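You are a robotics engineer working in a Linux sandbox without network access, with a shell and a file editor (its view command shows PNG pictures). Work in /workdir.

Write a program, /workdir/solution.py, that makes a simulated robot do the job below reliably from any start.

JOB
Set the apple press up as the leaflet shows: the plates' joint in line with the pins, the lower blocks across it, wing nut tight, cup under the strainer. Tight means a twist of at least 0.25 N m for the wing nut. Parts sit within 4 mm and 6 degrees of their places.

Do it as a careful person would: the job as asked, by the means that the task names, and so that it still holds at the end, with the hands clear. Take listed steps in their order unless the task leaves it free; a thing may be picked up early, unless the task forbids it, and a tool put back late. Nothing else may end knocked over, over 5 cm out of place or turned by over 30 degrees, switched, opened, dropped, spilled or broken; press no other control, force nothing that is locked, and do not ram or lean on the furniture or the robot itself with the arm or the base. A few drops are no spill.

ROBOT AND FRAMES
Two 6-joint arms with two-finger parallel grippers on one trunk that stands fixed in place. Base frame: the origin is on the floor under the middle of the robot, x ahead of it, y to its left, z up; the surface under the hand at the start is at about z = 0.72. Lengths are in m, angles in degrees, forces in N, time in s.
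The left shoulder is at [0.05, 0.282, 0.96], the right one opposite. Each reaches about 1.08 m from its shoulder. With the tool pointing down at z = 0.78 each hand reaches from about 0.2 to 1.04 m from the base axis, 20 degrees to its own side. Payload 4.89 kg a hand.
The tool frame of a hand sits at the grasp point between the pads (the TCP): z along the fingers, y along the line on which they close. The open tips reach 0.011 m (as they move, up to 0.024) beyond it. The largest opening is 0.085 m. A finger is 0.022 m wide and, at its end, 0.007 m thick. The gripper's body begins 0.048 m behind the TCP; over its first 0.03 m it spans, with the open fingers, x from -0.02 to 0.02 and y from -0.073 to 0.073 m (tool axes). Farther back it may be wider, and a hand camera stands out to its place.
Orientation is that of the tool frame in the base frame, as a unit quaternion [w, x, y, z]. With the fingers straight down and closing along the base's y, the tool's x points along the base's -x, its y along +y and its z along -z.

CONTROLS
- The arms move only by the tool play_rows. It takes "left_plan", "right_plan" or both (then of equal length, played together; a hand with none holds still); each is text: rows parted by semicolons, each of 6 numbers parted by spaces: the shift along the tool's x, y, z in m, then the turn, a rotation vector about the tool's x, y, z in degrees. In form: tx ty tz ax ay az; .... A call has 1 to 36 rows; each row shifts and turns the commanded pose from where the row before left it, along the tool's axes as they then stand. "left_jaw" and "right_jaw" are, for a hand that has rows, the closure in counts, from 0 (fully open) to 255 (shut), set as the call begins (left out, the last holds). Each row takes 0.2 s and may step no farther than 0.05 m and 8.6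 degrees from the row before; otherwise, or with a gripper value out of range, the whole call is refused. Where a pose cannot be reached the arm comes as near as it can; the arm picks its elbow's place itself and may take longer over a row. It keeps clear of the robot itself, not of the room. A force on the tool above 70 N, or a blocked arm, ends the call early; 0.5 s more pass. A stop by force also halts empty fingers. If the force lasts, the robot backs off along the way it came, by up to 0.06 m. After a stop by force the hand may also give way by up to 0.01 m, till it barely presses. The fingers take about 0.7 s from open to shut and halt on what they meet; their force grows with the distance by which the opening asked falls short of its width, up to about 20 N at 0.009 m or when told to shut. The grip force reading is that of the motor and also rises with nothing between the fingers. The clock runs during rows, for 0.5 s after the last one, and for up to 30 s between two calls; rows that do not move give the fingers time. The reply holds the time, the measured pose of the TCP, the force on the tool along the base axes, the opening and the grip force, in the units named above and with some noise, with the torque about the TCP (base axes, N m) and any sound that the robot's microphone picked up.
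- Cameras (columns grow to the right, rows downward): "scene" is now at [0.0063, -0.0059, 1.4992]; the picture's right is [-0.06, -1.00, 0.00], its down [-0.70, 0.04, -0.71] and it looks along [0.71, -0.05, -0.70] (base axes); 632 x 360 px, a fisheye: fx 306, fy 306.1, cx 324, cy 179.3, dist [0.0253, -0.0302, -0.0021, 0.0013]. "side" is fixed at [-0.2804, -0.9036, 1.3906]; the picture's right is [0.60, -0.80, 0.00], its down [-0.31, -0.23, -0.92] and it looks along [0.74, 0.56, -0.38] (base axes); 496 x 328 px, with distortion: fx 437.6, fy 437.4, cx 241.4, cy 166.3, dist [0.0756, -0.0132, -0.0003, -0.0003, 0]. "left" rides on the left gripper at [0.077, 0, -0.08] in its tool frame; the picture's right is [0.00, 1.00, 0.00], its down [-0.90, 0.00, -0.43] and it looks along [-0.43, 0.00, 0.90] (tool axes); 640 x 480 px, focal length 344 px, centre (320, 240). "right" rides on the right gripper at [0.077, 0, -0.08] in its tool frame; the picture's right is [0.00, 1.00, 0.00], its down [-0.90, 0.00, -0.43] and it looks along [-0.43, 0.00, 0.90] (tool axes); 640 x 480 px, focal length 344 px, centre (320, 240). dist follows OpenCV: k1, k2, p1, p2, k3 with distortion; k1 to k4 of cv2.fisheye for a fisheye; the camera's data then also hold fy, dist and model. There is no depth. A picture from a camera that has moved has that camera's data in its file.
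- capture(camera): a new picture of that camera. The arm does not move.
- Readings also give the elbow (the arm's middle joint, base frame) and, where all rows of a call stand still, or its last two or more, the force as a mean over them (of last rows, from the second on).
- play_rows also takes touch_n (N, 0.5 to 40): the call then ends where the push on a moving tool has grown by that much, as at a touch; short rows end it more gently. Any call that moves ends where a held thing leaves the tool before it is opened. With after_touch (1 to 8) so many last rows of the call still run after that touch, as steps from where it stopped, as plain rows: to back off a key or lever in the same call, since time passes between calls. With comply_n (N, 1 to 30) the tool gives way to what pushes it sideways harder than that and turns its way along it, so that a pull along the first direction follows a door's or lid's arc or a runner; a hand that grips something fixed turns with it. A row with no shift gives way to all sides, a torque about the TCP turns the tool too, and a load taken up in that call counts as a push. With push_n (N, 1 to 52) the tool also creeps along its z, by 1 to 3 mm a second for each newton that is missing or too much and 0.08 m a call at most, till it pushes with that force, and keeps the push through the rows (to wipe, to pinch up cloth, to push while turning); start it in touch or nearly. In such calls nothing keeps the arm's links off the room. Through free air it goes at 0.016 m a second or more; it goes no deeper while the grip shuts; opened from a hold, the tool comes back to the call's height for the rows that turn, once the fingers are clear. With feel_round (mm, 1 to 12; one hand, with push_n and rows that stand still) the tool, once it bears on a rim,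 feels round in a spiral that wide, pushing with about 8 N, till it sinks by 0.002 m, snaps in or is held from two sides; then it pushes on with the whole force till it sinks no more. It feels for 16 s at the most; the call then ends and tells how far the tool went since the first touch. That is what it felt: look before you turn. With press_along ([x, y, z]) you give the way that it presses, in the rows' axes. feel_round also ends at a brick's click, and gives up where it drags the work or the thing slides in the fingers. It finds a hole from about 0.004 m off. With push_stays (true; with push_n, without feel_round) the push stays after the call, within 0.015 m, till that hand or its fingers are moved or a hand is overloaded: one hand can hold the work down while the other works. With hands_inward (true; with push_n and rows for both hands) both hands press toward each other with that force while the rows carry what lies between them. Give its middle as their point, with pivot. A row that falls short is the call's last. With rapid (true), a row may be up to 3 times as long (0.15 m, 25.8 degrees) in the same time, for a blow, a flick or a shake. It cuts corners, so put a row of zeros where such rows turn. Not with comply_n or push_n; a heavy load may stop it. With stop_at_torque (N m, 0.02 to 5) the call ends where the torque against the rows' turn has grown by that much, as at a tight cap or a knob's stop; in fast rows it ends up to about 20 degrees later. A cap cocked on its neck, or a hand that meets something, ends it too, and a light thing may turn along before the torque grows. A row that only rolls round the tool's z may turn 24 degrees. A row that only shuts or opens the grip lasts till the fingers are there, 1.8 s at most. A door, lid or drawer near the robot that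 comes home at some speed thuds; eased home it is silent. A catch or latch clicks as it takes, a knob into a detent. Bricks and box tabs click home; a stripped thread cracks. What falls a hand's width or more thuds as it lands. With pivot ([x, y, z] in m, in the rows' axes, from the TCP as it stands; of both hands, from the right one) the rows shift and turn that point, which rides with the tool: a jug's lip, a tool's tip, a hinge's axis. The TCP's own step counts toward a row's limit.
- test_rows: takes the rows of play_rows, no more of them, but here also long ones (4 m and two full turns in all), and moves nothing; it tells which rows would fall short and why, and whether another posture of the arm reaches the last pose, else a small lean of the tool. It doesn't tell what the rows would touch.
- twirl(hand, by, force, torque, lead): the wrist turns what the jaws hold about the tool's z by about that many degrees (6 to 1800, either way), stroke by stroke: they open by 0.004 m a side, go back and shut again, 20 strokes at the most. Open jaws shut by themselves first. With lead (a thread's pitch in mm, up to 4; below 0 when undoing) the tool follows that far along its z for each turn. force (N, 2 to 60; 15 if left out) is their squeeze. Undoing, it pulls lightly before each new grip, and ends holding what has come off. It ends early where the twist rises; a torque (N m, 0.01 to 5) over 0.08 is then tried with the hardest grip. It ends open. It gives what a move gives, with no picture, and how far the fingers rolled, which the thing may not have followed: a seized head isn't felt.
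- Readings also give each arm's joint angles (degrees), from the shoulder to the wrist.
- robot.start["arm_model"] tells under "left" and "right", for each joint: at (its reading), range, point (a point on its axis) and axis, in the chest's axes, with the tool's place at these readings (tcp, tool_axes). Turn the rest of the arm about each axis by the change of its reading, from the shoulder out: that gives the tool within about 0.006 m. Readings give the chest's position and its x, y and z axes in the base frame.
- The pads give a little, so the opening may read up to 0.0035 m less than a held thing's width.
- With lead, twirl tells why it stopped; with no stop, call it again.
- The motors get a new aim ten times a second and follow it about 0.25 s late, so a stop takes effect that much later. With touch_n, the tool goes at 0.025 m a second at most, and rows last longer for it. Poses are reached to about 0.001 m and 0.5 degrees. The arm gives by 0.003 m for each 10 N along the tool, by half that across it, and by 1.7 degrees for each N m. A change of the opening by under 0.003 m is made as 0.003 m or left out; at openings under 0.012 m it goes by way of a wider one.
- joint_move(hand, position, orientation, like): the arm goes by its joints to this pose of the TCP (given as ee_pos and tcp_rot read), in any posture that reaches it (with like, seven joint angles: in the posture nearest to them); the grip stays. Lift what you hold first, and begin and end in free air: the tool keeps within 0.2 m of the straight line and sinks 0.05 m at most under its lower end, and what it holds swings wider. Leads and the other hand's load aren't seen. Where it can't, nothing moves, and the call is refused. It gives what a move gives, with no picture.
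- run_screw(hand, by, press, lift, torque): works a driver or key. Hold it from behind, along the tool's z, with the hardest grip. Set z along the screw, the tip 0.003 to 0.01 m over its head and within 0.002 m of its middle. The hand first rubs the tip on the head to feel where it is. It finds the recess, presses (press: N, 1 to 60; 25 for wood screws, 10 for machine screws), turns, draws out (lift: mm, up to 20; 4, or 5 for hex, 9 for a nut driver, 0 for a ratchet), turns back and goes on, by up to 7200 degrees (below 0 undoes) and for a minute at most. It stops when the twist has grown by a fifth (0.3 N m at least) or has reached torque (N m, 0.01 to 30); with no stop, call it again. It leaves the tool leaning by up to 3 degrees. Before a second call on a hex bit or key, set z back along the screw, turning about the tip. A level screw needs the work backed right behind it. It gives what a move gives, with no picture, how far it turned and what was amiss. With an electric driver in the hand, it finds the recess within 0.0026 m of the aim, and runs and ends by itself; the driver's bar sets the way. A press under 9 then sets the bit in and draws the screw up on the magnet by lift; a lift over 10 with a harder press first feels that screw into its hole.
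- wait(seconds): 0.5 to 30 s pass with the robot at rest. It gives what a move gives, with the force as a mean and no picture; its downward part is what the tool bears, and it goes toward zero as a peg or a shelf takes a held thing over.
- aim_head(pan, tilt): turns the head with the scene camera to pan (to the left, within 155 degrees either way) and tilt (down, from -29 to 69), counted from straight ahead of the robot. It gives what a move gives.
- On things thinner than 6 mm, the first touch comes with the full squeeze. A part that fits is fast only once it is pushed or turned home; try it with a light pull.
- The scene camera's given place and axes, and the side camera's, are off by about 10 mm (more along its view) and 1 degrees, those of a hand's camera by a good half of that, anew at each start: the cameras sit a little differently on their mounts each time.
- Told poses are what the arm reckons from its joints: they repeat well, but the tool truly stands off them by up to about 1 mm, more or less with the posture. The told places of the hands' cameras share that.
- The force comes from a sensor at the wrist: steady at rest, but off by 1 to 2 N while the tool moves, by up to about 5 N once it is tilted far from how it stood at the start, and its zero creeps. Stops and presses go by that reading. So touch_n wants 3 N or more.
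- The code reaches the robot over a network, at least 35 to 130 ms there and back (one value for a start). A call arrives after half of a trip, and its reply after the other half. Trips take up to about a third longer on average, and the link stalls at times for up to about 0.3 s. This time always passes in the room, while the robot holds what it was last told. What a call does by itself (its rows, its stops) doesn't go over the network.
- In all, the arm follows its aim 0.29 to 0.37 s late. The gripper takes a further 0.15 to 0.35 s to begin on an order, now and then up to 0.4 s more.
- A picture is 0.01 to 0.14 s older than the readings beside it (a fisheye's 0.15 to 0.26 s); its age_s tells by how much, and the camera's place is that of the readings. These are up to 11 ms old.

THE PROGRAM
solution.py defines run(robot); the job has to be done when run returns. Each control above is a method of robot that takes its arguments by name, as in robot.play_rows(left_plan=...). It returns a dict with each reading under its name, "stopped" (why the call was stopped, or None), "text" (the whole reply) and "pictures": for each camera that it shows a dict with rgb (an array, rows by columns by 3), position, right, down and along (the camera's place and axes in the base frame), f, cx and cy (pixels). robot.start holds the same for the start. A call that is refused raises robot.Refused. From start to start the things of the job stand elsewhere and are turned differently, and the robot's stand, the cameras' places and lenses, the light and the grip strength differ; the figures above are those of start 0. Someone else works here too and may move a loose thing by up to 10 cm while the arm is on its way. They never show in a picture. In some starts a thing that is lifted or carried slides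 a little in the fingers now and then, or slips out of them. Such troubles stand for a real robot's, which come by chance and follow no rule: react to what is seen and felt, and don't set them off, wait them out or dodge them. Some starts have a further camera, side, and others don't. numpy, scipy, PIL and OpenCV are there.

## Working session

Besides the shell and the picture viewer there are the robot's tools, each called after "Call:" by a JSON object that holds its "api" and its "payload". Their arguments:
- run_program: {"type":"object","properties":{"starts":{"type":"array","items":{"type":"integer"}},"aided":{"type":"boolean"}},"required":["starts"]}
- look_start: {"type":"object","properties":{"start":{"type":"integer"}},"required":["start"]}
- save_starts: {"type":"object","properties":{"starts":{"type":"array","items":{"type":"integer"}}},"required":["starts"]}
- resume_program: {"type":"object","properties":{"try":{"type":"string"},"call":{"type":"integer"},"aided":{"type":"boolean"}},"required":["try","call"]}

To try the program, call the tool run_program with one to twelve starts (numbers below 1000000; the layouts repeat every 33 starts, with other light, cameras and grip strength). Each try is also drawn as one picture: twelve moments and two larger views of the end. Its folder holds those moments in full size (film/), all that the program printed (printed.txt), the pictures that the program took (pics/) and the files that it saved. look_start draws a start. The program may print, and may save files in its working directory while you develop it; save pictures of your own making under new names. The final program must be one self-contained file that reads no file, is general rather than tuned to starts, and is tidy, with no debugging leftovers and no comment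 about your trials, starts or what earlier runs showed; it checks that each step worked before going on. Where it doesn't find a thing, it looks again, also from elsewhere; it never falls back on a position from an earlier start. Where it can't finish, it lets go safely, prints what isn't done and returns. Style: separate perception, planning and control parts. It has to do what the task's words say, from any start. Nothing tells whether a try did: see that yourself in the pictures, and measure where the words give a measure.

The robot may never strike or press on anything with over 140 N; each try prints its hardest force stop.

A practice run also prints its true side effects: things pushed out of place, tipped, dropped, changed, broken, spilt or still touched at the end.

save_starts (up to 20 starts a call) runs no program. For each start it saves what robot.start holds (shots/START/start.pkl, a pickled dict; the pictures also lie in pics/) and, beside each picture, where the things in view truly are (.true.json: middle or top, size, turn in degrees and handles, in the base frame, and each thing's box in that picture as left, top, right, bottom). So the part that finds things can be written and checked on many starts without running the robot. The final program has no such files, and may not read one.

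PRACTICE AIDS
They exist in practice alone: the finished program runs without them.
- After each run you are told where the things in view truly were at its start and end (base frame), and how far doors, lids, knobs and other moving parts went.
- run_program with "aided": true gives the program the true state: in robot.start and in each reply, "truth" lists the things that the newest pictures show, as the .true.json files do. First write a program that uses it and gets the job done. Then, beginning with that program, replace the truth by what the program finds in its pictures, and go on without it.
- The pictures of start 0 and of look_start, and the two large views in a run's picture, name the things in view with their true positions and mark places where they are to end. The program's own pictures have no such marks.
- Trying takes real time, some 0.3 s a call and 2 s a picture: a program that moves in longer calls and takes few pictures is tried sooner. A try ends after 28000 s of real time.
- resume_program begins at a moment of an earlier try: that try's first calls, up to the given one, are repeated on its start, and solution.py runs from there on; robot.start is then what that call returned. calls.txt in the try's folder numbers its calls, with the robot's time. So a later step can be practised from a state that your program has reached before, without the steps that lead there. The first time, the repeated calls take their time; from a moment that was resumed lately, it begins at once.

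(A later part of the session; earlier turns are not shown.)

```bash
cd /workdir; cat src/g_plans.py
```

```text
# =============================================================================
# Planning: seats, holds, carries and views
# =============================================================================

WIDTHS = {"pin": 0.015, "plate": 0.014, "block": 0.022, "disc": 0.038, "washer": 0.034, "nut": 0.032,
          "strainer": 0.043, "cup": 0.055}
GRIP_HEIGHTS = {  # how far down the fingers come beside a part; the usual height first
    "pin": (0.054, 0.0575), "plate": (0.016, 0.020), "block": (0.008, 0.012), "disc": (0.0078, 0.0105),
    "washer": (0.0018,), "nut": (0.005, 0.0125), "strainer": (0.0138,), "cup": (0.016, 0.025)}
OPENING, RELEASE = 0.013, 0.007  # how much wider than a thing the jaws are to take it, and to let it go
HOVER, LIFT, RETREAT = 0.07, 0.04, 0.055
THREAD_START, NUT_HOME = 0.2425, 0.230  # the heights of the nut's foot as it takes the thread, and when it is tight
THREAD_STROKE = 70  # how far the holding hand starts it
CRANK_RADIUS, WING_LEAD = 0.033, 25  # where the fingers push a wing, and how far it then is ahead of them


@dataclass(eq=False)
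class Seat:
    """Where a part is to go. Each way is a list of offsets that lead to it, all in the press's frame."""
    name: str
    kind: str
    at: np.ndarray
    ways: list
    period: float = 0  # the turn after which the part sits just as well; 0 for any
    slack: float = 0  # the part is let go so far above the seat
    leeway: float = 0.006  # a part that touches less than so far above that point has gone in
    stroke: float = 0  # the part is then turned so far clockwise
    threaded: bool = False  # a hole or the screw keeps the part in line
    covered: bool = False  # the hand has to leave the way it came
    final: bool = True

    def miss(self, press, at):
        """How far a part at a pose is from the seat, as a share of what the job allows."""
        off = inverse(variant_like(press @ self.at, at, self.period)) @ at
        middle = middle_of(SHAPES[self.kind])
        shift = (carry(off, middle) - middle) * ((0.6, 0.6, 0.8) if self.threaded else 1)
        return max(length(shift) / 0.004, length(turn_of(off)) / 6)


def from_outside(angle, out, rise):
    return [[(*(out * heading(angle)), rise + 0.012), (0, 0, rise)]]


def from_sides(angle, aside, out, rise):
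    """Ways that ask for less reach than the one from outside."""
    return [[(*(out * heading(angle) + aside * heading(angle + side)), rise + 0.012), (*(out * heading(angle)), rise), (0, 0, rise)]
            for side in (90, -90)]


def on_screw(name, kind, z, **more):
    ways = [[(0, 0, SCREW_TOP + 0.018 - z), (0, 0, SCREW_TOP + 0.004 - z)]]
    return Seat(name, kind, upright(z=z), ways, leeway=max(THREAD_START - 0.004 - z, 0.0028), threaded=True, **more)


def on_table(kind, at, period):
    return Seat(f"the {kind} on a free spot", kind, at, [[(0, 0, HOVER), (0, 0, 0.016)]], period and 360,
                leeway=HOVER, final=False)


STEPS = [  # in the leaflet's order
    [Seat(f"the pin {side} the spout", "pin", upright(x, 0, 0.105), [[(0, 0, 0.076), (0, 0, 0.056)]],
          slack=0.004, leeway=0.005, threaded=True)
     for side, x in (("by", LUG_OFFSET), ("opposite", -LUG_OFFSET))],
    [Seat(f"the {side} half plate", "plate", upright(0, 0, 0.145, yaw),
          from_outside(yaw + 90, 0.035, 0.03) + from_sides(yaw + 90, 0.1, 0.011, 0.031), 360)
     for side, yaw in (("rear", 0), ("front", 180))],
    [Seat(f"the {side} lower block", "block", upright(*(0.033 * heading(a)), 0.159, 90), from_outside(a, 0.025, 0.024), 180)
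     for side, a in (("right", 0), ("left", 180))],
    [Seat(f"the {side} upper block", "block", upright(*(0.033 * heading(a)), 0.181, 0),
          from_outside(a, 0.025, 0.012) + from_sides(a, 0.08, 0, 0.008), 180)
     for side, a in (("rear", 90), ("front", 270))],
    [on_screw("the pressure disc", "disc", 0.203)],
    [on_screw("the washer", "washer", 0.221)],
    [on_screw("the wing nut", "nut", THREAD_START, stroke=THREAD_STROKE)],
    [Seat("the strainer", "strainer", upright(RING_OFFSET, 0, 0.0685), from_outside(0, 0.025, 0.034))],
    [Seat("the cup", "cup", upright(RING_OFFSET, 0, 0.012),
          [[(*(0.085 * heading(a)), 0.028), (*(0.07 * heading(a)), 0.0035), (0, 0, 0.0035)] for a in (-75, -50, -25, 0, 25, 50)],
          covered=True)],
]


@dataclass
class Hold:
    """How the tool stands in a part's frame while it holds the part."""
    tool: np.ndarray
    contact: np.ndarray
    cost: float
    gap: float  # the opening with which the hand comes down
    cramped: bool


@cache
def holds_of(kind, cramped=False):
    """The ways to hold a kind of part, but for those that follow from its symmetry.

    The set for cramped places is finer, leans farther, and comes down with a narrower opening.
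    """
    width = WIDTHS[kind]
    gap = width + (RELEASE if cramped else OPENING)

    def hold(x, y, lowest, yaw, pitch, lead=0.007, cost=0.0):
        ahead = np.array([x, y]) + lead * np.clip(pitch / 25, -1, 1) * heading(yaw)
        tip = (*ahead, lowest + 0.011 * abs(np.sin(np.radians(pitch))))
        return Hold(tip_pose(tip, yaw, pitch, width), np.array([x, y, lowest + 0.005]),
                    cost + (pitch / (32 if pitch > 0 or cramped else 22)) ** 2, gap, cramped)

    def lying(x, z, pitch, cost):
        return Hold(tip_pose((x, 0, z), 0, pitch, width), np.array([0, 0, 0.058]), cost, gap, cramped)

    pitches = range(-60, 61, 6) if cramped else (-25, -12, 0, 10, 20, 30, 40, 48)
    heights = GRIP_HEIGHTS[kind] if cramped or kind in ("pin", "cup") else GRIP_HEIGHTS[kind][:1]
    yaws = (0, 5, 10) if cramped else (0,)
    if kind == "pin":
        holds = [hold(0, 0, z, yaw, pitch, 0.005, 85 * (z - heights[0])) for z in heights for yaw in yaws for pitch in pitches]
        holds += [lying(x, z, pitch, (pitch / 32) ** 2)
                  for x, z, pitch in ((-0.002, 0.052, 42), (-0.001, 0.0525, 52), (0.0005, 0.054, 62))]
        return holds + [lying(x - 0.011 * abs(np.sin(np.radians(lean))), 0.058 + along + 0.006 * np.clip(lean / 30, -1, 1),
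                              85 + lean, (lean / 32) ** 2 + 50 * abs(along) - 200 * (x - 0.0048))
                        for x in (0.0048, 0.002) for lean in range(-40, 41, 8) for along in (-0.006, 0, 0.006) if cramped]
    if kind == "plate":
        return [hold(0, KNOB_OFFSET, z, yaw + step, pitch, 0.005)
                for z in heights for yaw in yaws for step in range(0, 360, 15) for pitch in (*pitches, 55)]
    if kind == "block":
        return [hold(x, 0, z, 0, pitch, 0, 0.6 * (x / 0.03) ** 2) for z in heights for x in np.arange(-0.033, 0.034, 0.0055)
                for pitch in (*pitches, 55) if abs(x - 0.008 * np.tan(np.radians(pitch))) < 0.0345]
    if kind == "cup":
        return [hold(0, 0, z, yaw, pitch, 0.009, -0.5 * (pitch / 32) ** 2)
                for z in heights for yaw in yaws for pitch in (*pitches, 56) if cramped or pitch >= 0]
    if kind == "nut" and cramped:
        yaws = (-15, 0, 15)
    return [hold(0, 0, z, yaw, pitch) for z in heights for yaw in yaws for pitch in pitches]


def tools_of(holds):
    return np.array([hold.tool for hold in holds])


def variants(at, period):
    """The poses that are as good as one, for a thing that is the same after a turn about its own axis."""
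    return np.array([at @ upright(yaw=yaw) for yaw in np.arange(0, 360, period or 15)])


def variant_like(at, other, period):
    """The variant of a pose that is most like another pose."""
    yaw = yaw_of(inverse(at) @ other)
    return at @ upright(yaw=yaw - wrapped(yaw, period) if period else yaw)


def stations(seat, press, goal, way):
    """The poses that a part takes along a way to its goal, in the base frame."""
    return [shifted(goal, *(press[:3, :3] @ offset)) for offset in [*way, (0, 0, seat.slack)]]


@dataclass
class Carry:
    """How an arm takes a part to a seat. source and goal are poses of the part."""
    arm: object
    part: Part
    hold: Hold
    source: np.ndarray
    seat: Seat
    goal: np.ndarray
    way: list
    cost: float
    held: np.ndarray = None  # the pose of the part in the tool's frame

    def route(self, press):
        """The poses of the tool along the way."""
        return [at @ inverse(self.held) for at in stations(self.seat, press, self.goal, self.way)]

    def way_out(self, press, tool):
        """The poses by which the empty hand leaves the seat."""
        return self.route(press)[-2::-1] if self.seat.covered else [tool @ pose((0, 0, -RETREAT))]


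@dataclass
class Crank:
    """How an arm's shut fingers go round the screw behind a wing of the nut. Turns count clockwise from the start."""
    arm: object
    nut: np.ndarray  # the pose of the nut at the start
    home: float  # the height at which it is due to tighten
    yaw: float
    pitch: float

    @property
    def centre(self):
        return self.nut[:2, 3]

    @property
    def start(self):
        """The bearing from the screw at which the fingers come down: midway between the wings, on the near side."""
        return self.yaw + 180 + wrapped(yaw_of(self.nut) + 90 - self.yaw, 180)

    @property
    def travel(self):
        return 360 * (self.nut[2, 3] - self.home) / THREAD_PITCH

    def nut_at(self, turned):
        spun = turned - 90 + WING_LEAD
        return shifted(self.nut @ upright(yaw=-spun), z=-min(spun, self.travel) / 360 * THREAD_PITCH)

    def tool(self, turned, rise=0.0):
        place = self.centre + CRANK_RADIUS * heading(self.start - turned)
        return tip_pose((*place, self.nut_at(turned)[2, 3] + 0.0192 + rise), self.yaw, self.pitch, 0)

    def turn(self, tool):
        """How far a tool has gone round, but for whole turns."""
        return self.start - bearing(carry(tool, (0, 0, tip_reach(0)))[:2] - self.centre)


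class Planner:
    """Chooses among arms, holds and ways by what the scene leaves free."""

    def __init__(self, scene, arms):
        self.scene, self.arms = scene, arms
        self.homes = {arm: home_pose(arm.kinematics, scene.press) for arm in arms}
        self.robot = {arm: [TRUNK, *(parked_body(other.kinematics, self.homes[other]) for other in arms if other is not arm)]
                      for arm in arms}

    def obstacles(self, arm, but=None):
        return Obstacles(self.scene.press, self.scene.bodies(but) + self.robot[arm])

    def headroom(self, but=None):
        """How high over the table a hand travels, since the loose things may have been moved."""
        tops = [carry(part.at, corners_of(SHAPES[part.kind]))[:, 2].max() - self.scene.floor
                for part in self.scene.loose() if part is not but]
        return min(max([0.035, *tops]), 0.07) + 0.012

    def travel(self, arm, start, end, gap, part=None, held=None):
        """A path for a hand that is empty or holds a part; None if there is none."""
        obstacles = self.obstacles(arm, part)
        for cramped in (False, True):
            more = gripper_cloud(arm.gap, cramped) if part is None else load_cloud(SHAPES[part.kind], held)
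            path = plan_travel(arm.kinematics, obstacles, start, end, np.vstack([gripper_cloud(gap, cramped), more]),
                               0.075 if part is None else self.headroom(part), stay_low=part is not None)
            if path is not None:
                return path
        return None

    @staticmethod
    def costs(arm, tools, cloud=None, obstacles=None):
        """The cost of each of many sequences of tool poses: strain and lack of room. Without obstacles, strain alone."""
        flat = tools.reshape(-1, 4, 4)
        strain, roll, balls = arm.kinematics.solve(flat)
        costs = strain.reshape(tools.shape[:-2]).max(-1)
        costs[np.ptp(roll.reshape(tools.shape[:-2]), axis=-1) > 150] = np.inf
        if obstacles is not None:
            count, reached = tools.shape[-3], np.flatnonzero(np.isfinite(costs))
            for some in np.array_split(reached, len(reached) // 60 + 1) if len(reached) else []:
                rows = (some[:, None] * count + np.arange(count)).ravel()
                clouds = np.concatenate([spread_out(flat[rows], cloud), balls[rows]], axis=1)
                room = obstacles.clearance(clouds).reshape(-1, count).min(1)
                costs.flat[some] += np.where(room > 0, 1.5 * (1 - room / obstacles.FAR) ** 2, np.inf)
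        return costs

    def pick_costs(self, arm, sources, holds, obstacles):
        """Costs by source and hold."""
        grasps = sources[:, None] @ tools_of(holds)
        tools = np.array([pose((0, 0, z)) for z in (0, 0.025, HOVER)]) @ grasps[:, :, None]
        steep = np.where(grasps[..., 2, 2] < -0.45, 0, np.inf)
        cloud = gripper_cloud(holds[0].gap, holds[0].cramped)
        return self.costs(arm, tools, cloud, obstacles) + steep + [hold.cost for hold in holds]

    def still_free(self, plan):
        """Whether the hand can still come down on the part of a carry."""
        hold = replace(plan.hold, cramped=True)
        return np.isfinite(self.pick_costs(plan.arm, plan.source[None], [hold], self.obstacles(plan.arm, plan.part)).min())

    def cramped_holds(self, part):
        """The best of the finer holds by which either arm can take a part."""
        holds, sources, chosen = holds_of(part.kind, cramped=True), variants(part.at, PERIODS.get(part.kind, 0)), set()
        for arm in self.arms:
            costs = self.pick_costs(arm, sources, holds, self.obstacles(arm, part)).min(0)
            chosen.update(k for k in np.argsort(costs)[:30] if np.isfinite(costs[k]))
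        return [holds[k] for k in sorted(chosen)]

    def place_options(self, arm, seat, tools, obstacles):
        """For each of some tool poses in the part's frame, the least cost at a seat; with its goal and way."""
        options = [(goal, way) for goal in variants(self.scene.press @ seat.at, seat.period) for way in seat.ways]
        costs = []
        for goal, way in options:
            route = stations(seat, self.scene.press, goal, way)
            route += [blend(*route[:2], 0.5), *(goal @ upright(yaw=-share * seat.stroke) for share in (0.5, 1) if seat.stroke)]
            paths = np.array(route) @ tools[:, None]
            if seat.covered:
                outward = unit(self.scene.press[:2, :2] @ way[0][:2])
                extra = np.where(unit(paths[:, 0, :2, 0]) @ outward < 0.97, np.inf, 0)
            else:
                last = goal @ upright(yaw=-seat.stroke) @ tools
                paths = np.concatenate([paths, (last @ pose((0, 0, -RETREAT)))[:, None]], axis=1)
                extra = 0.2 * (len(way) - 2)
            costs.append(self.costs(arm, paths, gripper_cloud(WIDTHS[seat.kind] + RELEASE), obstacles) + extra)
        costs = np.array(costs)
        return [(costs[best, k], *options[best]) for k, best in enumerate(costs.argmin(0))]

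    def direct(self, parts, seats, holds):
        """The carries that take one of some parts of a kind straight to one of some seats, the best first."""
        tools, found = tools_of(holds), []
        for arm in self.arms:
            obstacles = self.obstacles(arm, parts[0] if len(parts) == 1 else None)
            places = [self.place_options(arm, seat, tools, obstacles) for seat in seats]
            for part in parts:
                sources = variants(part.at, PERIODS.get(part.kind, 0))
                picks = self.pick_costs(arm, sources, holds, self.obstacles(arm, part))
                picks += 0.1 * np.linalg.norm((sources[:, None] @ tools)[..., :3, :3] - arm.aim[:3, :3], axis=(2, 3))
                for seat, options in zip(seats, places):
                    for k, (cost, goal, way) in enumerate(options):
                        cost += picks[:, k].min() + 0.3 * apart(arm.aim, part.at)
                        if np.isfinite(cost):
                            found.append(Carry(arm, part, holds[k], sources[picks[:, k].argmin()], seat, goal, way, cost))
        return sorted(found, key=lambda option: option.cost)

    def passable(self, option):
        """Whether there is a path to the part, and with it to the start of its way."""
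        arm, part, hold = option.arm, option.part, option.hold
        grasp = option.source @ hold.tool
        entry = stations(option.seat, self.scene.press, option.goal, option.way)[0] @ hold.tool
        return (self.travel(arm, shifted(grasp, z=LIFT), entry, WIDTHS[part.kind], part, inverse(hold.tool)) is not None
                and self.travel(arm, arm.aim, shifted(grasp, z=HOVER), hold.gap) is not None)

    def free_spots(self, near, but=None):
        """Places on the table with room all round, in the press's frame; those that suit some points best first."""
        press = self.scene.press
        spots = lattice(np.arange(-0.44, 0.5, 0.03), np.arange(-0.27, 0.2, 0.03), [0.008])
        points = carry(press, spots)
        room = np.min([distance_to(body, points) for body in self.scene.bodies(but)], axis=0)
        room = np.minimum(room, np.linalg.norm(spots[:, :2], axis=1) - 0.12)
        costs = sum(np.abs(np.linalg.norm(points[:, :2] - base[:2], axis=1) - 0.66) for base in near)
        costs = costs + 0.3 * np.linalg.norm(spots[:, :2], axis=1) + 3 * np.maximum(0.11 - room, 0)
        chosen = []
        for k in np.argsort(costs):
            if room[k] > 0.075 and all(length(spots[k] - other) > 0.07 for other in chosen):
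                chosen.append(spots[k])
        return [upright(x, y) for x, y, _ in chosen[:5]]

    def staged(self, part, seats, holds):
        """The carries that take a part to a free spot from which it can go on to a seat, the best first."""
        kind, press, found = part.kind, self.scene.press, []
        usual, (rest, period) = holds_of(kind), RESTS[kind][-1]
        sources = variants(part.at, PERIODS.get(kind, 0))
        picks = {arm: self.pick_costs(arm, sources, holds, self.obstacles(arm, part)) for arm in self.arms}
        places = {arm: np.min([[cost for cost, _, _ in self.place_options(arm, seat, tools_of(usual), self.obstacles(arm, part))]
                               for seat in seats], axis=0) for arm in self.arms}
        for first, second in itertools.product(self.arms, repeat=2):
            if np.isinf(picks[first].min()) or np.isinf(places[second].min()):
                continue
            for spot in self.free_spots([first.kinematics.base, second.kinematics.base], part):
                goals = variants(press @ spot, 0) @ rest
                there = self.pick_costs(first, goals, holds, None) + picks[first].min(0) - [hold.cost for hold in holds]
                onward = (self.pick_costs(second, goals, usual, None) + places[second]).min(1)
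                onward = np.tile(onward.reshape(-1, period // 15 or 1).min(0), 360 // (period or 15))
                total = there + onward[:, None] + 0.5 * length(spot[:2, 3])
                for turned, k in zip(*np.unravel_index(np.argsort(total, axis=None)[:6], total.shape)):
                    seat = on_table(kind, inverse(press) @ goals[turned], period)
                    cost, goal, way = self.place_options(first, seat, holds[k].tool[None], self.obstacles(first, part))[0]
                    source = sources[picks[first][:, k].argmin()]
                    if np.isfinite(total[turned, k] + cost):
                        found.append(Carry(first, part, holds[k], source, seat, goal, way, total[turned, k] + cost + 2.0))
        return sorted(found, key=lambda option: option.cost)

    def landings(self, arm, kind):
        """Seats on free spots of the table, for a part that has to be put down."""
        return [on_table(kind, spot @ upright(yaw=yaw) @ rest, period) for spot in self.free_spots([arm.kinematics.base])[:3]
                for rest, period in RESTS[kind] for yaw in range(0, period and 360 or 1, 30)]

    def best_carry(self, parts, seats, holds):
        best = next(filter(self.passable, self.direct(parts, seats, holds)[:25]), None)
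        if best is None or (best.cost > 4.0 and parts[0].kind != "pin"):
            options = [option for part in parts for option in self.staged(part, seats, holds)
                       if best is None or option.cost < best.cost]
            return next(filter(self.passable, sorted(options, key=lambda option: option.cost)[:25]), best)
        return best

    def next_carry(self, parts, seats):
        """The best way to bring one of some parts to one of some seats, or nearer to it; None if there is none."""
        best = self.best_carry(parts, seats, holds_of(parts[0].kind))
        for part in parts:
            if best is None and (holds := self.cramped_holds(part)):
                best = self.best_carry([part], seats, holds)
        return best

    def strokes(self, arm, part, way):
        """The ways in which shut fingers can drag a part by a level vector: their costs, and where they set down."""
        spots = carry(part.at, middle_of(SHAPES[part.kind])) + np.outer((0, 0.013, 0.033), unit(way))
        spots[:, 2] = top_of([part.body], spots)[0]
        out = bearing(spots[0] - arm.kinematics.base)
        tools = [tip_pose(spot + (*(0.01 * np.cos(np.radians(pitch)) * heading(out + yaw) * np.sign(pitch)),
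                                  0.003 + 0.011 * np.sin(np.radians(abs(pitch)))), out + yaw, pitch, 0)
                 for spot in spots[np.isfinite(spots[:, 2])]
                 for yaw, pitch in lattice(range(-180, 180, 15), (-50, -35, 0, 20, 35, 50))]
        offsets = [(0, 0, HOVER), (0, 0, 0.03), (0, 0, 0), way / 2, way, way + (0, 0, 0.03), way + (0, 0, HOVER)]
        paths = np.array([[shifted(tool, *offset) for offset in offsets] for tool in tools]).reshape(-1, len(offsets), 4, 4)
        costs = self.costs(arm, paths, gripper_cloud(0), self.obstacles(arm, part)) if tools else []
        return [(cost + 3 * (1 + tool[2, 2]), tool) for cost, tool in zip(costs, tools) if np.isfinite(cost)]

    def drag(self, part):
        """How to drag a part to where a hand can take it: an arm, where it sets down, and a level vector; or None."""
        holds, cloud = holds_of(part.kind, cramped=part.kind == "pin"), load_cloud(SHAPES[part.kind], np.eye(4))
        obstacles, found = {arm: self.obstacles(arm, part) for arm in self.arms}, []
        for distance, angle in lattice((0.04, 0.08), range(0, 360, 20)):
            way = np.array([*(distance * heading(angle)), 0])
            places = np.array([shifted(part.at, *(share * way + (0, 0, 0.003))) for share in np.linspace(0.2, 1.2, 6)])
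            level = carry(inverse(self.scene.press), places[-1, :3, 3])[:2]
            inland = np.minimum(level - WORK_LOW, WORK_HIGH - level).min() > 0.1
            if inland and obstacles[self.arms[0]].clearance(spread_out(places, cloud)).min() > 0:
                sources = variants(shifted(part.at, *way), PERIODS.get(part.kind, 0))
                pick = min(self.pick_costs(arm, sources, holds, obstacles[arm]).min() for arm in self.arms)
                found += [(cost + pick, arm, tool, way) for arm in self.arms if np.isfinite(pick)
                          for cost, tool in self.strokes(arm, part, way)]
        found.sort(key=lambda option: option[0])
        return next(((arm, tool, way) for _, arm, tool, way in found[:30]
                     if self.travel(arm, arm.aim, shifted(tool, z=HOVER), 0) is not None), None)

    def reroute(self, plan, seats):
        """Suits a carry to how its part now lies in the hand. It stays as it is while that works, else it gets the
        best way to one of some seats. Returns whether there is any."""
        same = replace(plan.seat, at=inverse(self.scene.press) @ plan.goal, ways=[plan.way], period=360)
        tool, obstacles = inverse(plan.held)[None], self.obstacles(plan.arm)
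        if plan.seat in seats and np.isfinite(self.place_options(plan.arm, same, tool, obstacles)[0][0]):
            return True
        options = [(*self.place_options(plan.arm, seat, tool, obstacles)[0], seat) for seat in seats]
        cost, *best = min(options, key=lambda option: option[0], default=(np.inf,))
        if np.isfinite(cost):
            plan.goal, plan.way, plan.seat = best
        return bool(np.isfinite(cost))

    def crank(self, arm, nut):
        """The best way for an arm to crank the nut; None if it has none."""
        centre, out = self.scene.press[:2, 3], bearing(self.scene.press[:2, 3] - arm.kinematics.base[:2])
        options = lattice(out + np.array([-30, 0, 30]), (0, 10, 18, 26))
        tips = [(*(centre + CRANK_RADIUS * heading(a)), self.scene.floor + z)
                for a in range(0, 360, 60) for z in (NUT_HOME + 0.018, THREAD_START + 0.042)]
        tools = np.array([[tip_pose(tip, yaw, pitch, 0) for tip in tips] for yaw, pitch in options])
        costs = self.costs(arm, tools, gripper_cloud(0), self.obstacles(arm, nut)) + (options[:, 1] / 25) ** 2
        best = Crank(arm, nut.at, self.scene.floor + NUT_HOME, *options[costs.argmin()])
        return best if np.isfinite(costs.min()) else None


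class Lookout:
    """Chooses the poses from which an arm's camera looks over the table."""

    def __init__(self, arm, planner):
        base, press = arm.kinematics.base, planner.scene.press
        places = carry(press, lattice(np.arange(-0.5, 0.6, 0.07), np.arange(-0.42, 0.3, 0.07), (0.32, 0.39)))
        places = places[np.abs(np.linalg.norm(places[:, :2] - base[:2], axis=1) - 0.66) < 0.3]
        tools = np.array([tool_pose(place, bearing(place - base) + yaw, pitch)
                          for place in places for yaw in (-90, -45, 0, 45, 90) for pitch in (-20, 0, 18)])
        costs = Planner.costs(arm, tools[:, None])
        tools = tools[costs < 1.5]
        clouds = np.concatenate([spread_out(tools, gripper_cloud(0.085)[::7]), arm.kinematics.solve(tools)[2]], axis=1)
        self.tools = tools[Obstacles(press, planner.robot[arm]).clearance(clouds) >= Obstacles.FAR]
        self.cameras = self.tools @ CAMERA_IN_TOOL
        self.used = []

    def quality(self, cameras, points, hiding=None):
        """How well each camera shows each point, from 0 to 1."""
        offsets = points - cameras[:, None, :3, 3]
        x, y, z = np.einsum("nji,npj->inp", cameras[:, :3, :3], offsets)
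        framed = (np.abs(x) < 0.82 * z) & (np.abs(y) < 0.6 * z) & ((y < 0.12 * z) | (np.abs(x) < 0.24 * z))
        reach = np.linalg.norm(offsets, axis=2)
        quality = framed * np.clip((-offsets[..., 2] / reach - 0.5) / 0.28, 0, 1) * np.clip((0.85 - reach) / 0.3, 0, 1)
        for row, camera, rays, ends in zip(quality, cameras, offsets, reach) if hiding else []:
            row *= cast(camera[:3, 3], unit(rays), hiding)[0] > ends
        return quality

    def best(self, points, wanted, hiding):
        """The gain, the tool pose and the qualities of the view that adds most to what is wanted of some points."""
        novelty = np.ones(len(self.tools))
        for tool in self.used:
            difference = (np.linalg.norm(self.tools[:, :3, 3] - tool[:3, 3], axis=1) / 0.25
                          + np.linalg.norm(self.tools[:, :3, :3] - tool[:3, :3], axis=(1, 2)) / 2)
            novelty = np.minimum(novelty, np.clip(difference, 0, 1))
        some = np.flatnonzero(wanted > 0.05)
        some = some[::len(some) // 150 + 1]

        def gains(indices, hiding):
            quality = self.quality(self.cameras[indices], points[some], hiding)
            return np.minimum(quality, wanted[some]).sum(1) * novelty[indices] / max(len(some), 1)

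        indices = np.argsort(-gains(np.arange(len(self.tools)), None))[:400:2]
        exact = gains(indices, hiding)
        best = indices[exact.argmax()]
        return exact.max(), self.tools[best], self.quality(self.cameras[best:best + 1], points, hiding)[0]
```

```bash
cd /workdir; cat src/i_scout.py src/e_scene.py
```

```text
# =============================================================================
# Control: moving about and looking
# =============================================================================

HEAD_POSES = [(0, 45), (35, 45), (-35, 45), (0, 30), (70, 45), (-70, 45)]
PRESS_MARKS = np.array([  # points that a view of the press should show
    (0, 0, 0.25), (LUG_OFFSET + 0.008, 0, 0.16), (-LUG_OFFSET - 0.008, 0, 0.16), (RING_OFFSET, 0, 0.085),
    (0, 0.07, 0.17), (0, -0.07, 0.17), (0.19, 0.1, 0.015), (0.19, -0.1, 0.015), (-0.1, -0.1, 0.015)])
CATCHES = np.array([  # points of the press on which a falling part may come to rest
    *[(*(out * heading(angle)), z) for out, z in ((0.04, 0.165), (0.092, 0.105)) for angle in range(30, 360, 60)],
    *lattice((-0.09, 0, 0.12, 0.18), (-0.09, 0.09), [0.032]), (0.17, 0, 0.032)])


class Scout:
    """Moves the arms about the scene, one at a time, and keeps the scene up to date through their cameras."""

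    def __init__(self, link):
        self.link, self.arms = link, link.arms
        self.scene = Scene(self.spot_press())
        self.planner = Planner(self.scene, self.arms)
        self.lookouts = {arm: Lookout(arm, self.planner) for arm in self.arms}

    def spot_press(self):
        score, press = find_press([View(self.link.reading["pictures"]["scene"], self.link.head)])
        for pan, tilt in HEAD_POSES:
            if score > PRESS_SCORE:
                break
            self.link.call("aim_head", pan=pan, tilt=tilt)
            self.link.rest()
            score, press = find_press([self.link.overview()])
        if score <= PRESS_SCORE:
            raise Mishap("the press was not found")
        return press

    def go(self, arm, target, gap=WIDEST):
        """Brings an empty hand to a pose, after sending the other one home."""
        for other in self.arms:
            if other is not arm:
                self.park(other)
        self.travel(arm, target, gap)

    def park(self, arm):
        if length(arm.aim[:3, 3] - self.planner.homes[arm][:3, 3]) > 0.01:
            self.travel(arm, self.planner.homes[arm], WIDEST)

    def travel(self, arm, target, gap):
        """Moves an empty hand straight to a pose, or else up and by way of its home."""
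        path = self.planner.travel(arm, arm.aim, target, gap)
        if path is None:
            above, home = at_height(arm.aim, max(arm.aim[2, 3], TABLE_HEIGHT + 0.33)), self.planner.homes[arm]
            legs = [self.planner.travel(arm, start, end, gap) for start, end in ((above, home), (home, target))]
            if any(leg is None for leg in legs):
                raise Mishap(f"the {arm.hand} arm has no way there")
            if arm.feel([above], 8, 0.01):
                raise Mishap(f"the {arm.hand} hand cannot rise")
            path = legs[0] + legs[1]
        arm.move(path, gap)

    def survey(self, arm, points, wanted, limit):
        """Takes views until some points have been shown as well as wanted. Lessens wanted by what was seen."""
        views, enough = [], 0.04 * wanted.sum()
        while len(views) < limit and wanted.sum() > enough:
            gain, tool, quality = self.lookouts[arm].best(points, wanted, self.scene.fixtures())
            if gain < 0.06:
                break
            self.lookouts[arm].used.append(tool)
            self.go(arm, tool)
            views.append(arm.look())
            wanted -= np.minimum(quality, wanted)
        return views

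    def table_points(self):
        """Points all over the free table top."""
        axes = [np.arange(low + 0.04, high, 0.04) for low, high in zip(WORK_LOW, WORK_HIGH)]
        points = carry(self.scene.press, lattice(*axes, [0.015]))
        return points[np.min([distance_to(body, points) for body in self.scene.fixtures()], axis=0) > 0.02]

    def take_stock(self):
        """Looks over the table with both hands, calibrates their cameras, and finds the press and the parts."""
        scene, views = self.scene, []
        for arm in self.arms:
            self.park(arm)
        score, leaflet = find_leaflet([self.link.overview()], scene.press)
        scene.leaflet = leaflet if score > LEAFLET_SCORE else None
        points = self.table_points()
        distances = {arm: np.linalg.norm(points - arm.kinematics.base, axis=1) for arm in self.arms}
        for arm in sorted(self.arms, key=lambda arm: -apart(self.planner.homes[arm], scene.press)):
            own = self.survey(arm, points, 1.4 * (distances[arm] <= np.minimum(*distances.values())), 6)
            press = self.calibrate(arm, own)
            if views:
                arm.lens.drift = scene.press @ inverse(press)
                arm.aim = arm.lens.drift @ arm.aim
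            else:
                scene.press = press
            views += own
        scene.leaflet = max((score, leaflet), find_leaflet(views, scene.press), key=lambda found: found[0])[1]
        scene.detect(views, scene.whole_table())

    def calibrate(self, arm, views):
        """Adds views of the press to those of an arm until its camera is calibrated.

        Returns the pose of the press as that arm reckons it.
        """
        for _ in range(3):
            views += self.survey(arm, carry(self.scene.press, PRESS_MARKS), np.full(len(PRESS_MARKS), 9.0), 3)
            if not views:
                break
            arm.lens.white = np.median([table_colour(view.rgb) for view in views], axis=0)
            calibrate_by_pads(views[-1])
            _, press = find_press(views, self.scene.press)
            if showing := views_of(views, (FRAME, press), [], 6):
                press, fit = calibrate_by_press(showing, press)
                if fit.support > 0.4:
                    return press
        raise Mishap(f"the {arm.hand} camera could not be calibrated")

    def recheck(self, arm, part):
        """Looks at a part and its neighbours from where the hand is, and makes sure that the part has not been moved."""
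        scene, views, before = self.scene, [arm.look()], part.at
        scene.detect(views, scene.table_around(before[:3, 3], 0.2), scene.in_view(views, before[:3, 3], 0.14))
        if part.at is None and part.steady:
            part.at, part.steady = before, False
        if part.at is None or apart(part.at, before) > 0.006:
            raise Mishap(f"the {part.kind} has been moved")

    def search(self, part, likely=()):
        """Looks for a missing part: round where it was last, and then ever farther away. Returns the views."""
        scene, views = self.scene, []
        if not part.searches:
            for lookout in self.lookouts.values():
                lookout.used.clear()
        part.searches += 1
        centre = scene.press[:3, 3] if part.last is None else part.last
        spots = np.vstack([self.table_points(), carry(scene.press, CATCHES)[:None if part.fallen else 0]])
        for reach, limit in ((0.21 if part.last is None else 0.13, 2), (0.3, 4), (2.0, 5)):
            points = spots[np.linalg.norm(spots[:, :2] - centre[:2], axis=1) < reach]
            wanted, new = np.full(len(points), 1.5), []
            for arm in sorted(self.arms, key=lambda arm: length(arm.kinematics.base - centre)):
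                if wanted.sum() > 0.3 * len(points):
                    new += self.survey(arm, points, wanted, limit)
            views += new
            if new:
                area = scene.table_around(centre, reach + 0.1) if reach < 1 else scene.whole_table()
                scene.detect(views, area, scene.in_view(views, centre, 0.2))
            if new and part.at is None and part.fallen:
                scene.detect_fallen(views, part.kind, likely)
            if part.at is not None:
                break
        return views
# =============================================================================
# Perception: what is where
# =============================================================================

TABLE_HEIGHT = 0.72
WORK_LOW, WORK_HIGH = np.array([-0.57, -0.35]), np.array([0.67, 0.42])  # the table top, in the press's frame
PRESS_SCORE, LEAFLET_SCORE = 0.38, 0.36  # the least scores at which they count as found
RESTS = {  # how each thing can rest on a level surface, and the turn after which it looks the same; the usual way first
    **{kind: [(np.eye(4), PERIODS.get(kind, 0))] for kind in COUNTS},
    "pin": [(pose((0, 0, 0.004)), 0), (pose((-0.035, 0, 0.003), (0, 85, 0)), 360)],
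}
SLIDES = [(0, 0, 0), (0, -5, 0), (4, 0, 0), (-4, 0, 0), (0, 0, 5), (0, 0, -5), (0, 0, 14), (0, 0, -14)]  # mm, mm, degrees
LEANS = [(0, 0, 0), (5, 12, 0), (5, -12, 0), (5, 0, 12), (5, 0, -12)]  # mm up, degrees, degrees
LEDGES = [(0.011, 0.24), (0.145, 0.08), (0.159, 0.08), (0.1645, 0.09), (0.181, 0.06),
          (0.203, 0.06), (0.221, 0.04)]  # the heights at which a thing may lie on the press, and how far from the screw


def nudged(at, values, centre):
    """A pose, shifted by millimetres and turned about a point by degrees."""
    return pose(centre + np.asarray(values[:3]) / 1000, values[3:6]) @ pose(-centre) @ at


@cache
def pattern_of(kind, rest=0):
    if kind == "press":
        return Pattern([(PRESS, np.eye(4))], ["red", "stave"], 0.26, 0.006, 0.03, edge_share=0)
    if kind == "leaflet":
        return Pattern(leaflet_bodies(np.eye(4)), ["print"], 0.27, 0.008, 0.015, edge_share=0, surround=1.05)
    return Pattern([(SHAPES[kind], RESTS[kind][rest][0])], [SHAPES[kind][0].paint], 0.09, 0.002, 0.008)


def find_press(views, near=None):
    """The score and rough pose of the press: anywhere before the robot, or near a pose."""
    if near is None:
        area, yaws = Area(upright(z=TABLE_HEIGHT), (0, -1.1), (1.4, 1.1), 0.006), np.arange(0, 360, 10)
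    else:
        area, yaws = Area.around(near, 0.3, 0.006), np.arange(-10, 11, 2)
    return Mosaic(views, area).sweep(pattern_of("press"), yaws, 1, 0.1)[0]


def find_leaflet(views, press):
    """The score and pose of the leaflet, which stands behind the press."""
    mosaic = Mosaic(views, Area(press, (-0.7, -0.1), (0.8, 0.6), 0.008), [(PRESS, press)])
    return mosaic.sweep(pattern_of("leaflet"), np.arange(-40, 41, 3), 1, 0.1)[0]


def best_shift(view, bodies, context, shifts):
    """Of some shifts of bodies along the camera's axes, the one that lays their outlines best on the picture's edges."""
    image, camera = view.image, view.camera
    traces = [Trace(view, image, camera, body, [*bodies, *context], 1) for body in bodies]
    points = np.vstack([carry(inverse(camera) @ at, trace.points) for trace, (_, at) in zip(traces, bodies)])
    angles = 2 * np.radians(bearing(np.vstack([trace.normals for trace in traces])))
    edges = cv2.GaussianBlur(np.dstack(oriented_edges(image, 0.02)), (0, 0), 1.3)
    scores = [(sample(edges, view.pixels(points + some[:, None])) * np.c_[np.cos(angles), np.sin(angles)]).sum((1, 2))
              for some in np.array_split(shifts, len(shifts) // 4000 + 1)]
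    return shifts[np.concatenate(scores).argmax()]


def pads_of(view):
    return [(PAD, at) for at in finger_poses(view.tool, view.gap)]


def calibrate_by_pads(view):
    """Finds the place of a hand's camera on its mount from its own finger pads."""
    toward = unit(carry(inverse(CAMERA_IN_TOOL), (0, 0, 0)))
    steps = lattice(np.arange(-0.013, 0.0131, 0.0007), np.arange(-0.013, 0.0131, 0.0007), np.arange(-0.027, 0.027, 0.0015))
    view.lens.mount = np.eye(4)
    shift = best_shift(view, pads_of(view), view.fingers(), steps @ np.array([(1, 0, 0), (0, 1, 0), toward]))
    fit = fit_edges([view], lambda values, view: (view.told @ mount_pose(values), pads_of(view)),
                    [*(-1000 * shift), 0, 0, 0], [2, 2, 2, 0.4, 0.4, 0.4], [5, 3, 2])
    view.lens.mount = mount_pose(fit.values)
    return fit


def calibrate_by_press(views, press):
    """Fits the mount of a hand's camera together with the press. Returns the pose of the press and the fit."""
    lens = views[0].lens

    def placed(values):
        return nudged(press, [*values[6:9], 0, 0, values[9]], press[:3, 3])

    def stage(values, view):
        return view.told @ mount_pose(values), [(PRESS, placed(values)), *pads_of(view)]

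    start = [*(1000 * lens.mount[:3, 3]), *turn_of(lens.mount), 0, 0, 0, 0]
    fit = fit_edges(views, stage, start, [1.5, 1.5, 1.5, 0.6, 0.6, 0.6, 8, 8, 3, 3], [14, 8, 4, 2.5])
    lens.mount = mount_pose(fit.values)
    return placed(fit.values), fit


def colour_match(view, body, context):
    """How well a body's colours agree with a view, and how large a share of the body the view shows."""
    shape, at = body
    corners = view.pixels(carry(inverse(view.camera) @ at, corners_of(shape)))
    low, high = corners.min(0), corners.max(0)
    pixels = lattice(*np.linspace(low, high, 28).T)
    eye, rays = view.camera[:3, 3], view.rays(pixels, view.camera)
    depth, paint = cast(eye, rays, [body])
    shown = (depth < cast(eye, rays, [*context, *view.fingers()])[0]) & ((pixels > 0) & (pixels < view.size - 1)).all(1)
    main = shown & (paint == PAINT_NAMES.index(shape[0].paint))
    if main.sum() < 4:
        return 0.0, 0.0
    share = main.sum() / (paint == PAINT_NAMES.index(shape[0].paint)).sum()
    return float(cue(shape[0].paint, sample(view.image, pixels[main][None])).mean()), float(share)


@dataclass
class Sighting:
    at: np.ndarray
    support: float
    colour: float
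    bonus: float = 0.0  # for being where it was expected

    @property
    def score(self):
        return self.support * self.colour ** 0.5 + self.bonus


def views_of(views, body, context, count=3, share=0.4):
    """The nearest few views that show a good part of a body."""
    middle = carry(body[1], middle_of(body[0]))
    ahead = [view for view in views if unit(carry(inverse(view.camera), middle))[2] > 0.6]
    ahead.sort(key=lambda view: length(view.camera[:3, 3] - middle))
    return list(itertools.islice((view for view in ahead if colour_match(view, body, context)[1] > share), count))


def sight(views, kind, at, context, spread, spans, frame=np.eye(4), centre=None):
    """Fits a thing near a pose. spread is in millimetres and degrees, along the axes of a frame."""
    shape, local = SHAPES[kind], inverse(frame) @ at
    centre = carry(local, middle_of(shape) if centre is None else centre)
    fit = fit_edges(views, lambda values, view: (view.camera, [(shape, frame @ nudged(local, values, centre))]),
                    np.zeros(6), spread, spans, context)
    at = frame @ nudged(local, fit.values, centre)
    colour = max(colour_match(view, (shape, at), context)[0] for view in views)
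    return Sighting(at, fit.support if fit.points >= 12 else 0.0, colour)


def sight_held(view, kind, held, contact, context):
    """Fits a part in the fingers, between which it may have slid or swung."""
    at, across = view.tool @ held, view.tool[:3, 1]
    ahead = unit(np.cross(across, at[:3, 2]))
    frame = pose(rotation=np.c_[ahead, across, np.cross(ahead, across)])
    swivel = 3 if kind == "plate" else 0.4
    firm = sight([view], kind, at, context, (0.7, 0.25, 1, 0.3, 0.6, swivel), [7, 4, 2.5], frame, contact)
    starts = [frame @ nudged(inverse(frame) @ at, (x, 0, z, 0, swing, 0), carry(inverse(frame) @ at, contact))
              for x, z, swing in SLIDES]
    slid = max((sight([view], kind, start, context, (4, 0.3, 4, 0.5, 6, swivel), [16, 9, 5, 2.5], frame, contact)
                for start in starts), key=lambda seen: seen.support)
    return slid if slid.support > firm.support + (0.03 if kind in ("plate", "block") else 0.12) else firm


def sight_resting(views, kind, at, context, may_lean=False):
    """Fits a part that rests near a pose."""
    shifts = lattice(*[np.arange(-0.009, 0.0091, 0.001)] * 2, [0])
    axes = views[0].camera[:3, :3]
    shift = axes @ best_shift(views[0], [(SHAPES[kind], at)], [*context, *views[0].fingers()], shifts @ axes)
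    level = max((sight(views, kind, start, context, (6, 6, 0.4, 0.2, 0.2, 8), [9, 5, 2.5])
                 for start in [at, shifted(at, *shift)][:1 + (length(shift) > 0.002)]), key=lambda seen: seen.support)
    if not may_lean:
        return level
    centre = carry(level.at, middle_of(SHAPES[kind]))
    leaning = max((sight(views, kind, nudged(level.at, (0, 0, *lean, 0), centre), context, (4, 4, 5, 8, 8, 6), [14, 8, 4, 2.5])
                   for lean in LEANS), key=lambda seen: seen.support)
    return leaning if leaning.support > level.support + 0.22 else level


def sight_threaded(views, kind, at, context):
    """Fits a part that a hole or the screw keeps upright and in line: all that can be amiss is its height."""
    return max((sight(views, kind, shifted(at, z=rise), context, (0.8, 0.8, 4, 0.3, 0.3, 6), [9, 5, 2.5])
                for rise in (0, 0.006, 0.012, 0.02)), key=lambda seen: seen.score)


def overlap(a, b):
    """Whether two bodies take up the same room."""
    def inner_points(shape, at):
        return carry(at, 0.7 * corners_of(shape[:1]) + 0.3 * middle_of(shape[:1]))
    return min(distance_to(a, inner_points(*b)).min(), distance_to(b, inner_points(*a)).min()) < -0.0005


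@dataclass(eq=False)
class Part:
    kind: str
    at: np.ndarray = None  # None while its place is not known, or a hand holds it
    last: np.ndarray = None  # the point at which it was last known to be
    seat: object = None
    fallen: bool = False  # it has left a hand, and may lie on anything
    searches: int = 0  # how often it has been looked for since it was lost
    steady: bool = False  # a search has found it just where it had been lost

    @property
    def body(self):
        return SHAPES[self.kind], self.at

    def distance(self, at):
        """How far a pose is from where the part was last known to be."""
        return 9.0 if self.last is None else length(self.last - at[:3, 3])

    def lose(self, place=None):
        """Forgets the pose of the part; with a place, it has fallen from there."""
        self.last, self.fallen = (self.at[:3, 3], self.fallen) if place is None else (place, True)
        self.at, self.seat, self.searches = None, None, 0


class Scene:
    """What is known of the press, the leaflet and the parts."""

    GOOD, SURE = 0.33, 0.45  # the least scores for a part on the bare table, and anywhere else

    def __init__(self, press):
        self.press, self.leaflet = press, None
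        self.parts = [Part(kind) for kind, count in COUNTS.items() for _ in range(count)]

    @property
    def floor(self):
        return self.press[2, 3]

    def fixtures(self):
        return [(PRESS, self.press), *([] if self.leaflet is None else leaflet_bodies(self.leaflet)[:1])]

    def bodies(self, but=None):
        return self.fixtures() + [part.body for part in self.parts if part.at is not None and part is not but]

    def loose(self, kind=None):
        return [part for part in self.parts if part.at is not None and part.seat is None and kind in (None, part.kind)]

    def missing(self, kind=None):
        return [part for part in self.parts if part.at is None and kind in (None, part.kind)]

    def in_view(self, views, point, reach):
        """The loose parts near a point that some views ought to show."""
        return [part for part in self.loose() if length(part.at[:2, 3] - point[:2]) < reach
                and views_of(views, part.body, self.bodies(part), share=0.55)]

    def whole_table(self):
        return Area(self.press, WORK_LOW, WORK_HIGH, 0.002)

    def table_around(self, point, reach):
        return Area.around(upright(*point[:2], self.floor), reach, 0.002)

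    def seeds(self, mosaic, kind):
        """The poses at which a mosaic may show a kind of part."""
        return [at @ rest for index, (rest, period) in enumerate(RESTS[kind])
                for score, at in mosaic.sweep(pattern_of(kind, index), np.arange(0, max(period, 1), 12),
                                              len(self.missing(kind)) + 3, 0.02) if score > 0.15]

    def detect(self, views, area, doubted=()):
        """Searches an area of the table for the missing parts, and for some whose places are in doubt."""
        hints = [(part.kind, part.at) for part in doubted]
        for part in doubted:
            part.lose()
        mosaic = Mosaic(views, area, self.fixtures())
        for kind in filter(self.missing, COUNTS):
            self.adopt(kind, views, self.seeds(mosaic, kind), [at for name, at in hints if name == kind])

    def detect_fallen(self, views, kind, likely):
        """Searches the press for a fallen part, and tries some likely poses."""
        seeds = list(likely)
        for height, reach in LEDGES:
            above = [solid for solid in PRESS if solid.high > height + 0.03]
            area = Area.around(shifted(self.press, z=height), reach, 0.002)
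            seeds += self.seeds(Mosaic(views, area, [(above, self.press), *self.fixtures()[1:]]), kind)
        self.adopt(kind, views, [at for at in seeds if abs(self.air_under(kind, at)) < 0.012])

    def check_stack(self, views):
        """Takes the topmost blocks off their seats if some views show that they have been knocked aside."""
        stack = [part for part in self.parts if part.seat and part.kind in ("block", "disc")]
        for part in [part for part in stack if all(other.at[2, 3] < part.at[2, 3] + 0.005 for other in stack)]:
            context = self.bodies(part)
            if part.kind == "block" and (showing := views_of(views, part.body, context, share=0.55)):
                seen = sight_resting(showing, part.kind, part.at, context)
                if seen.score < self.GOOD or part.seat.miss(self.press, seen.at) > 0.9:
                    part.lose(part.at[:3, 3])

    def air_under(self, kind, at):
        """How far a part at a pose is from touching anything; below 0 if it reaches into something."""
        points = carry(at, outline_of(SHAPES[kind]))
        return min(points[:, 2].min() - self.floor, *(distance_to(body, points).min() for body in self.bodies()))

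    def taken(self, kind, at):
        """Whether a pose reaches into another part. Standing pins do so with their holder."""
        return any(overlap((SHAPES[kind], at), part.body) for part in self.parts if part.at is not None
                   and ({kind, part.kind} != {"pin", "holder"} or max(lean_of(at), lean_of(part.at)) > 20))

    def believable(self, views, kind, seen):
        if seen.score < self.GOOD or self.taken(kind, seen.at) or not views_of(views, (SHAPES[kind], seen.at), self.bodies()):
            return False
        if any(length(seen.at[2] - shifted(rest, z=self.floor)[2]) < 0.02 and seen.at[2, 3] < self.floor + 0.007
               for rest, _ in RESTS[kind]):
            return True
        return seen.score > self.SURE and abs(self.air_under(kind, seen.at)) < 0.0045

    def adopt(self, kind, views, seeds, hints=()):
        """Takes the seeds that fit best for the missing parts of a kind. Hints are earlier poses: glare cannot refute them."""
        def fitted(at, may_lean):
            showing = [] if self.taken(kind, at) else views_of(views, (SHAPES[kind], at), context)
            return sight_resting(showing, kind, at, context, may_lean) if showing else Sighting(at, 0.0, 0.0)

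        context = self.bodies()
        sightings = [fitted(at, False) for at in [*hints, *seeds]]
        for seen, at in zip(sightings, hints):
            if apart(seen.at, at) < 0.004:
                seen.colour, seen.bonus = max(seen.colour, 0.8), 0.1
        if any(part.fallen for part in self.missing(kind)):
            sightings += [fitted(seen.at, True) for seen in sorted(sightings, key=lambda seen: -seen.score)[:5]]
        for seen in sorted(sightings, key=lambda seen: 0.2 * (lean_of(seen.at) > 45) - seen.score):
            if self.missing(kind) and self.believable(views, kind, seen):
                part = min(self.missing(kind), key=lambda part: part.distance(seen.at))
                part.at, part.steady = seen.at, part.searches > 0 and part.distance(seen.at) < 0.003
```

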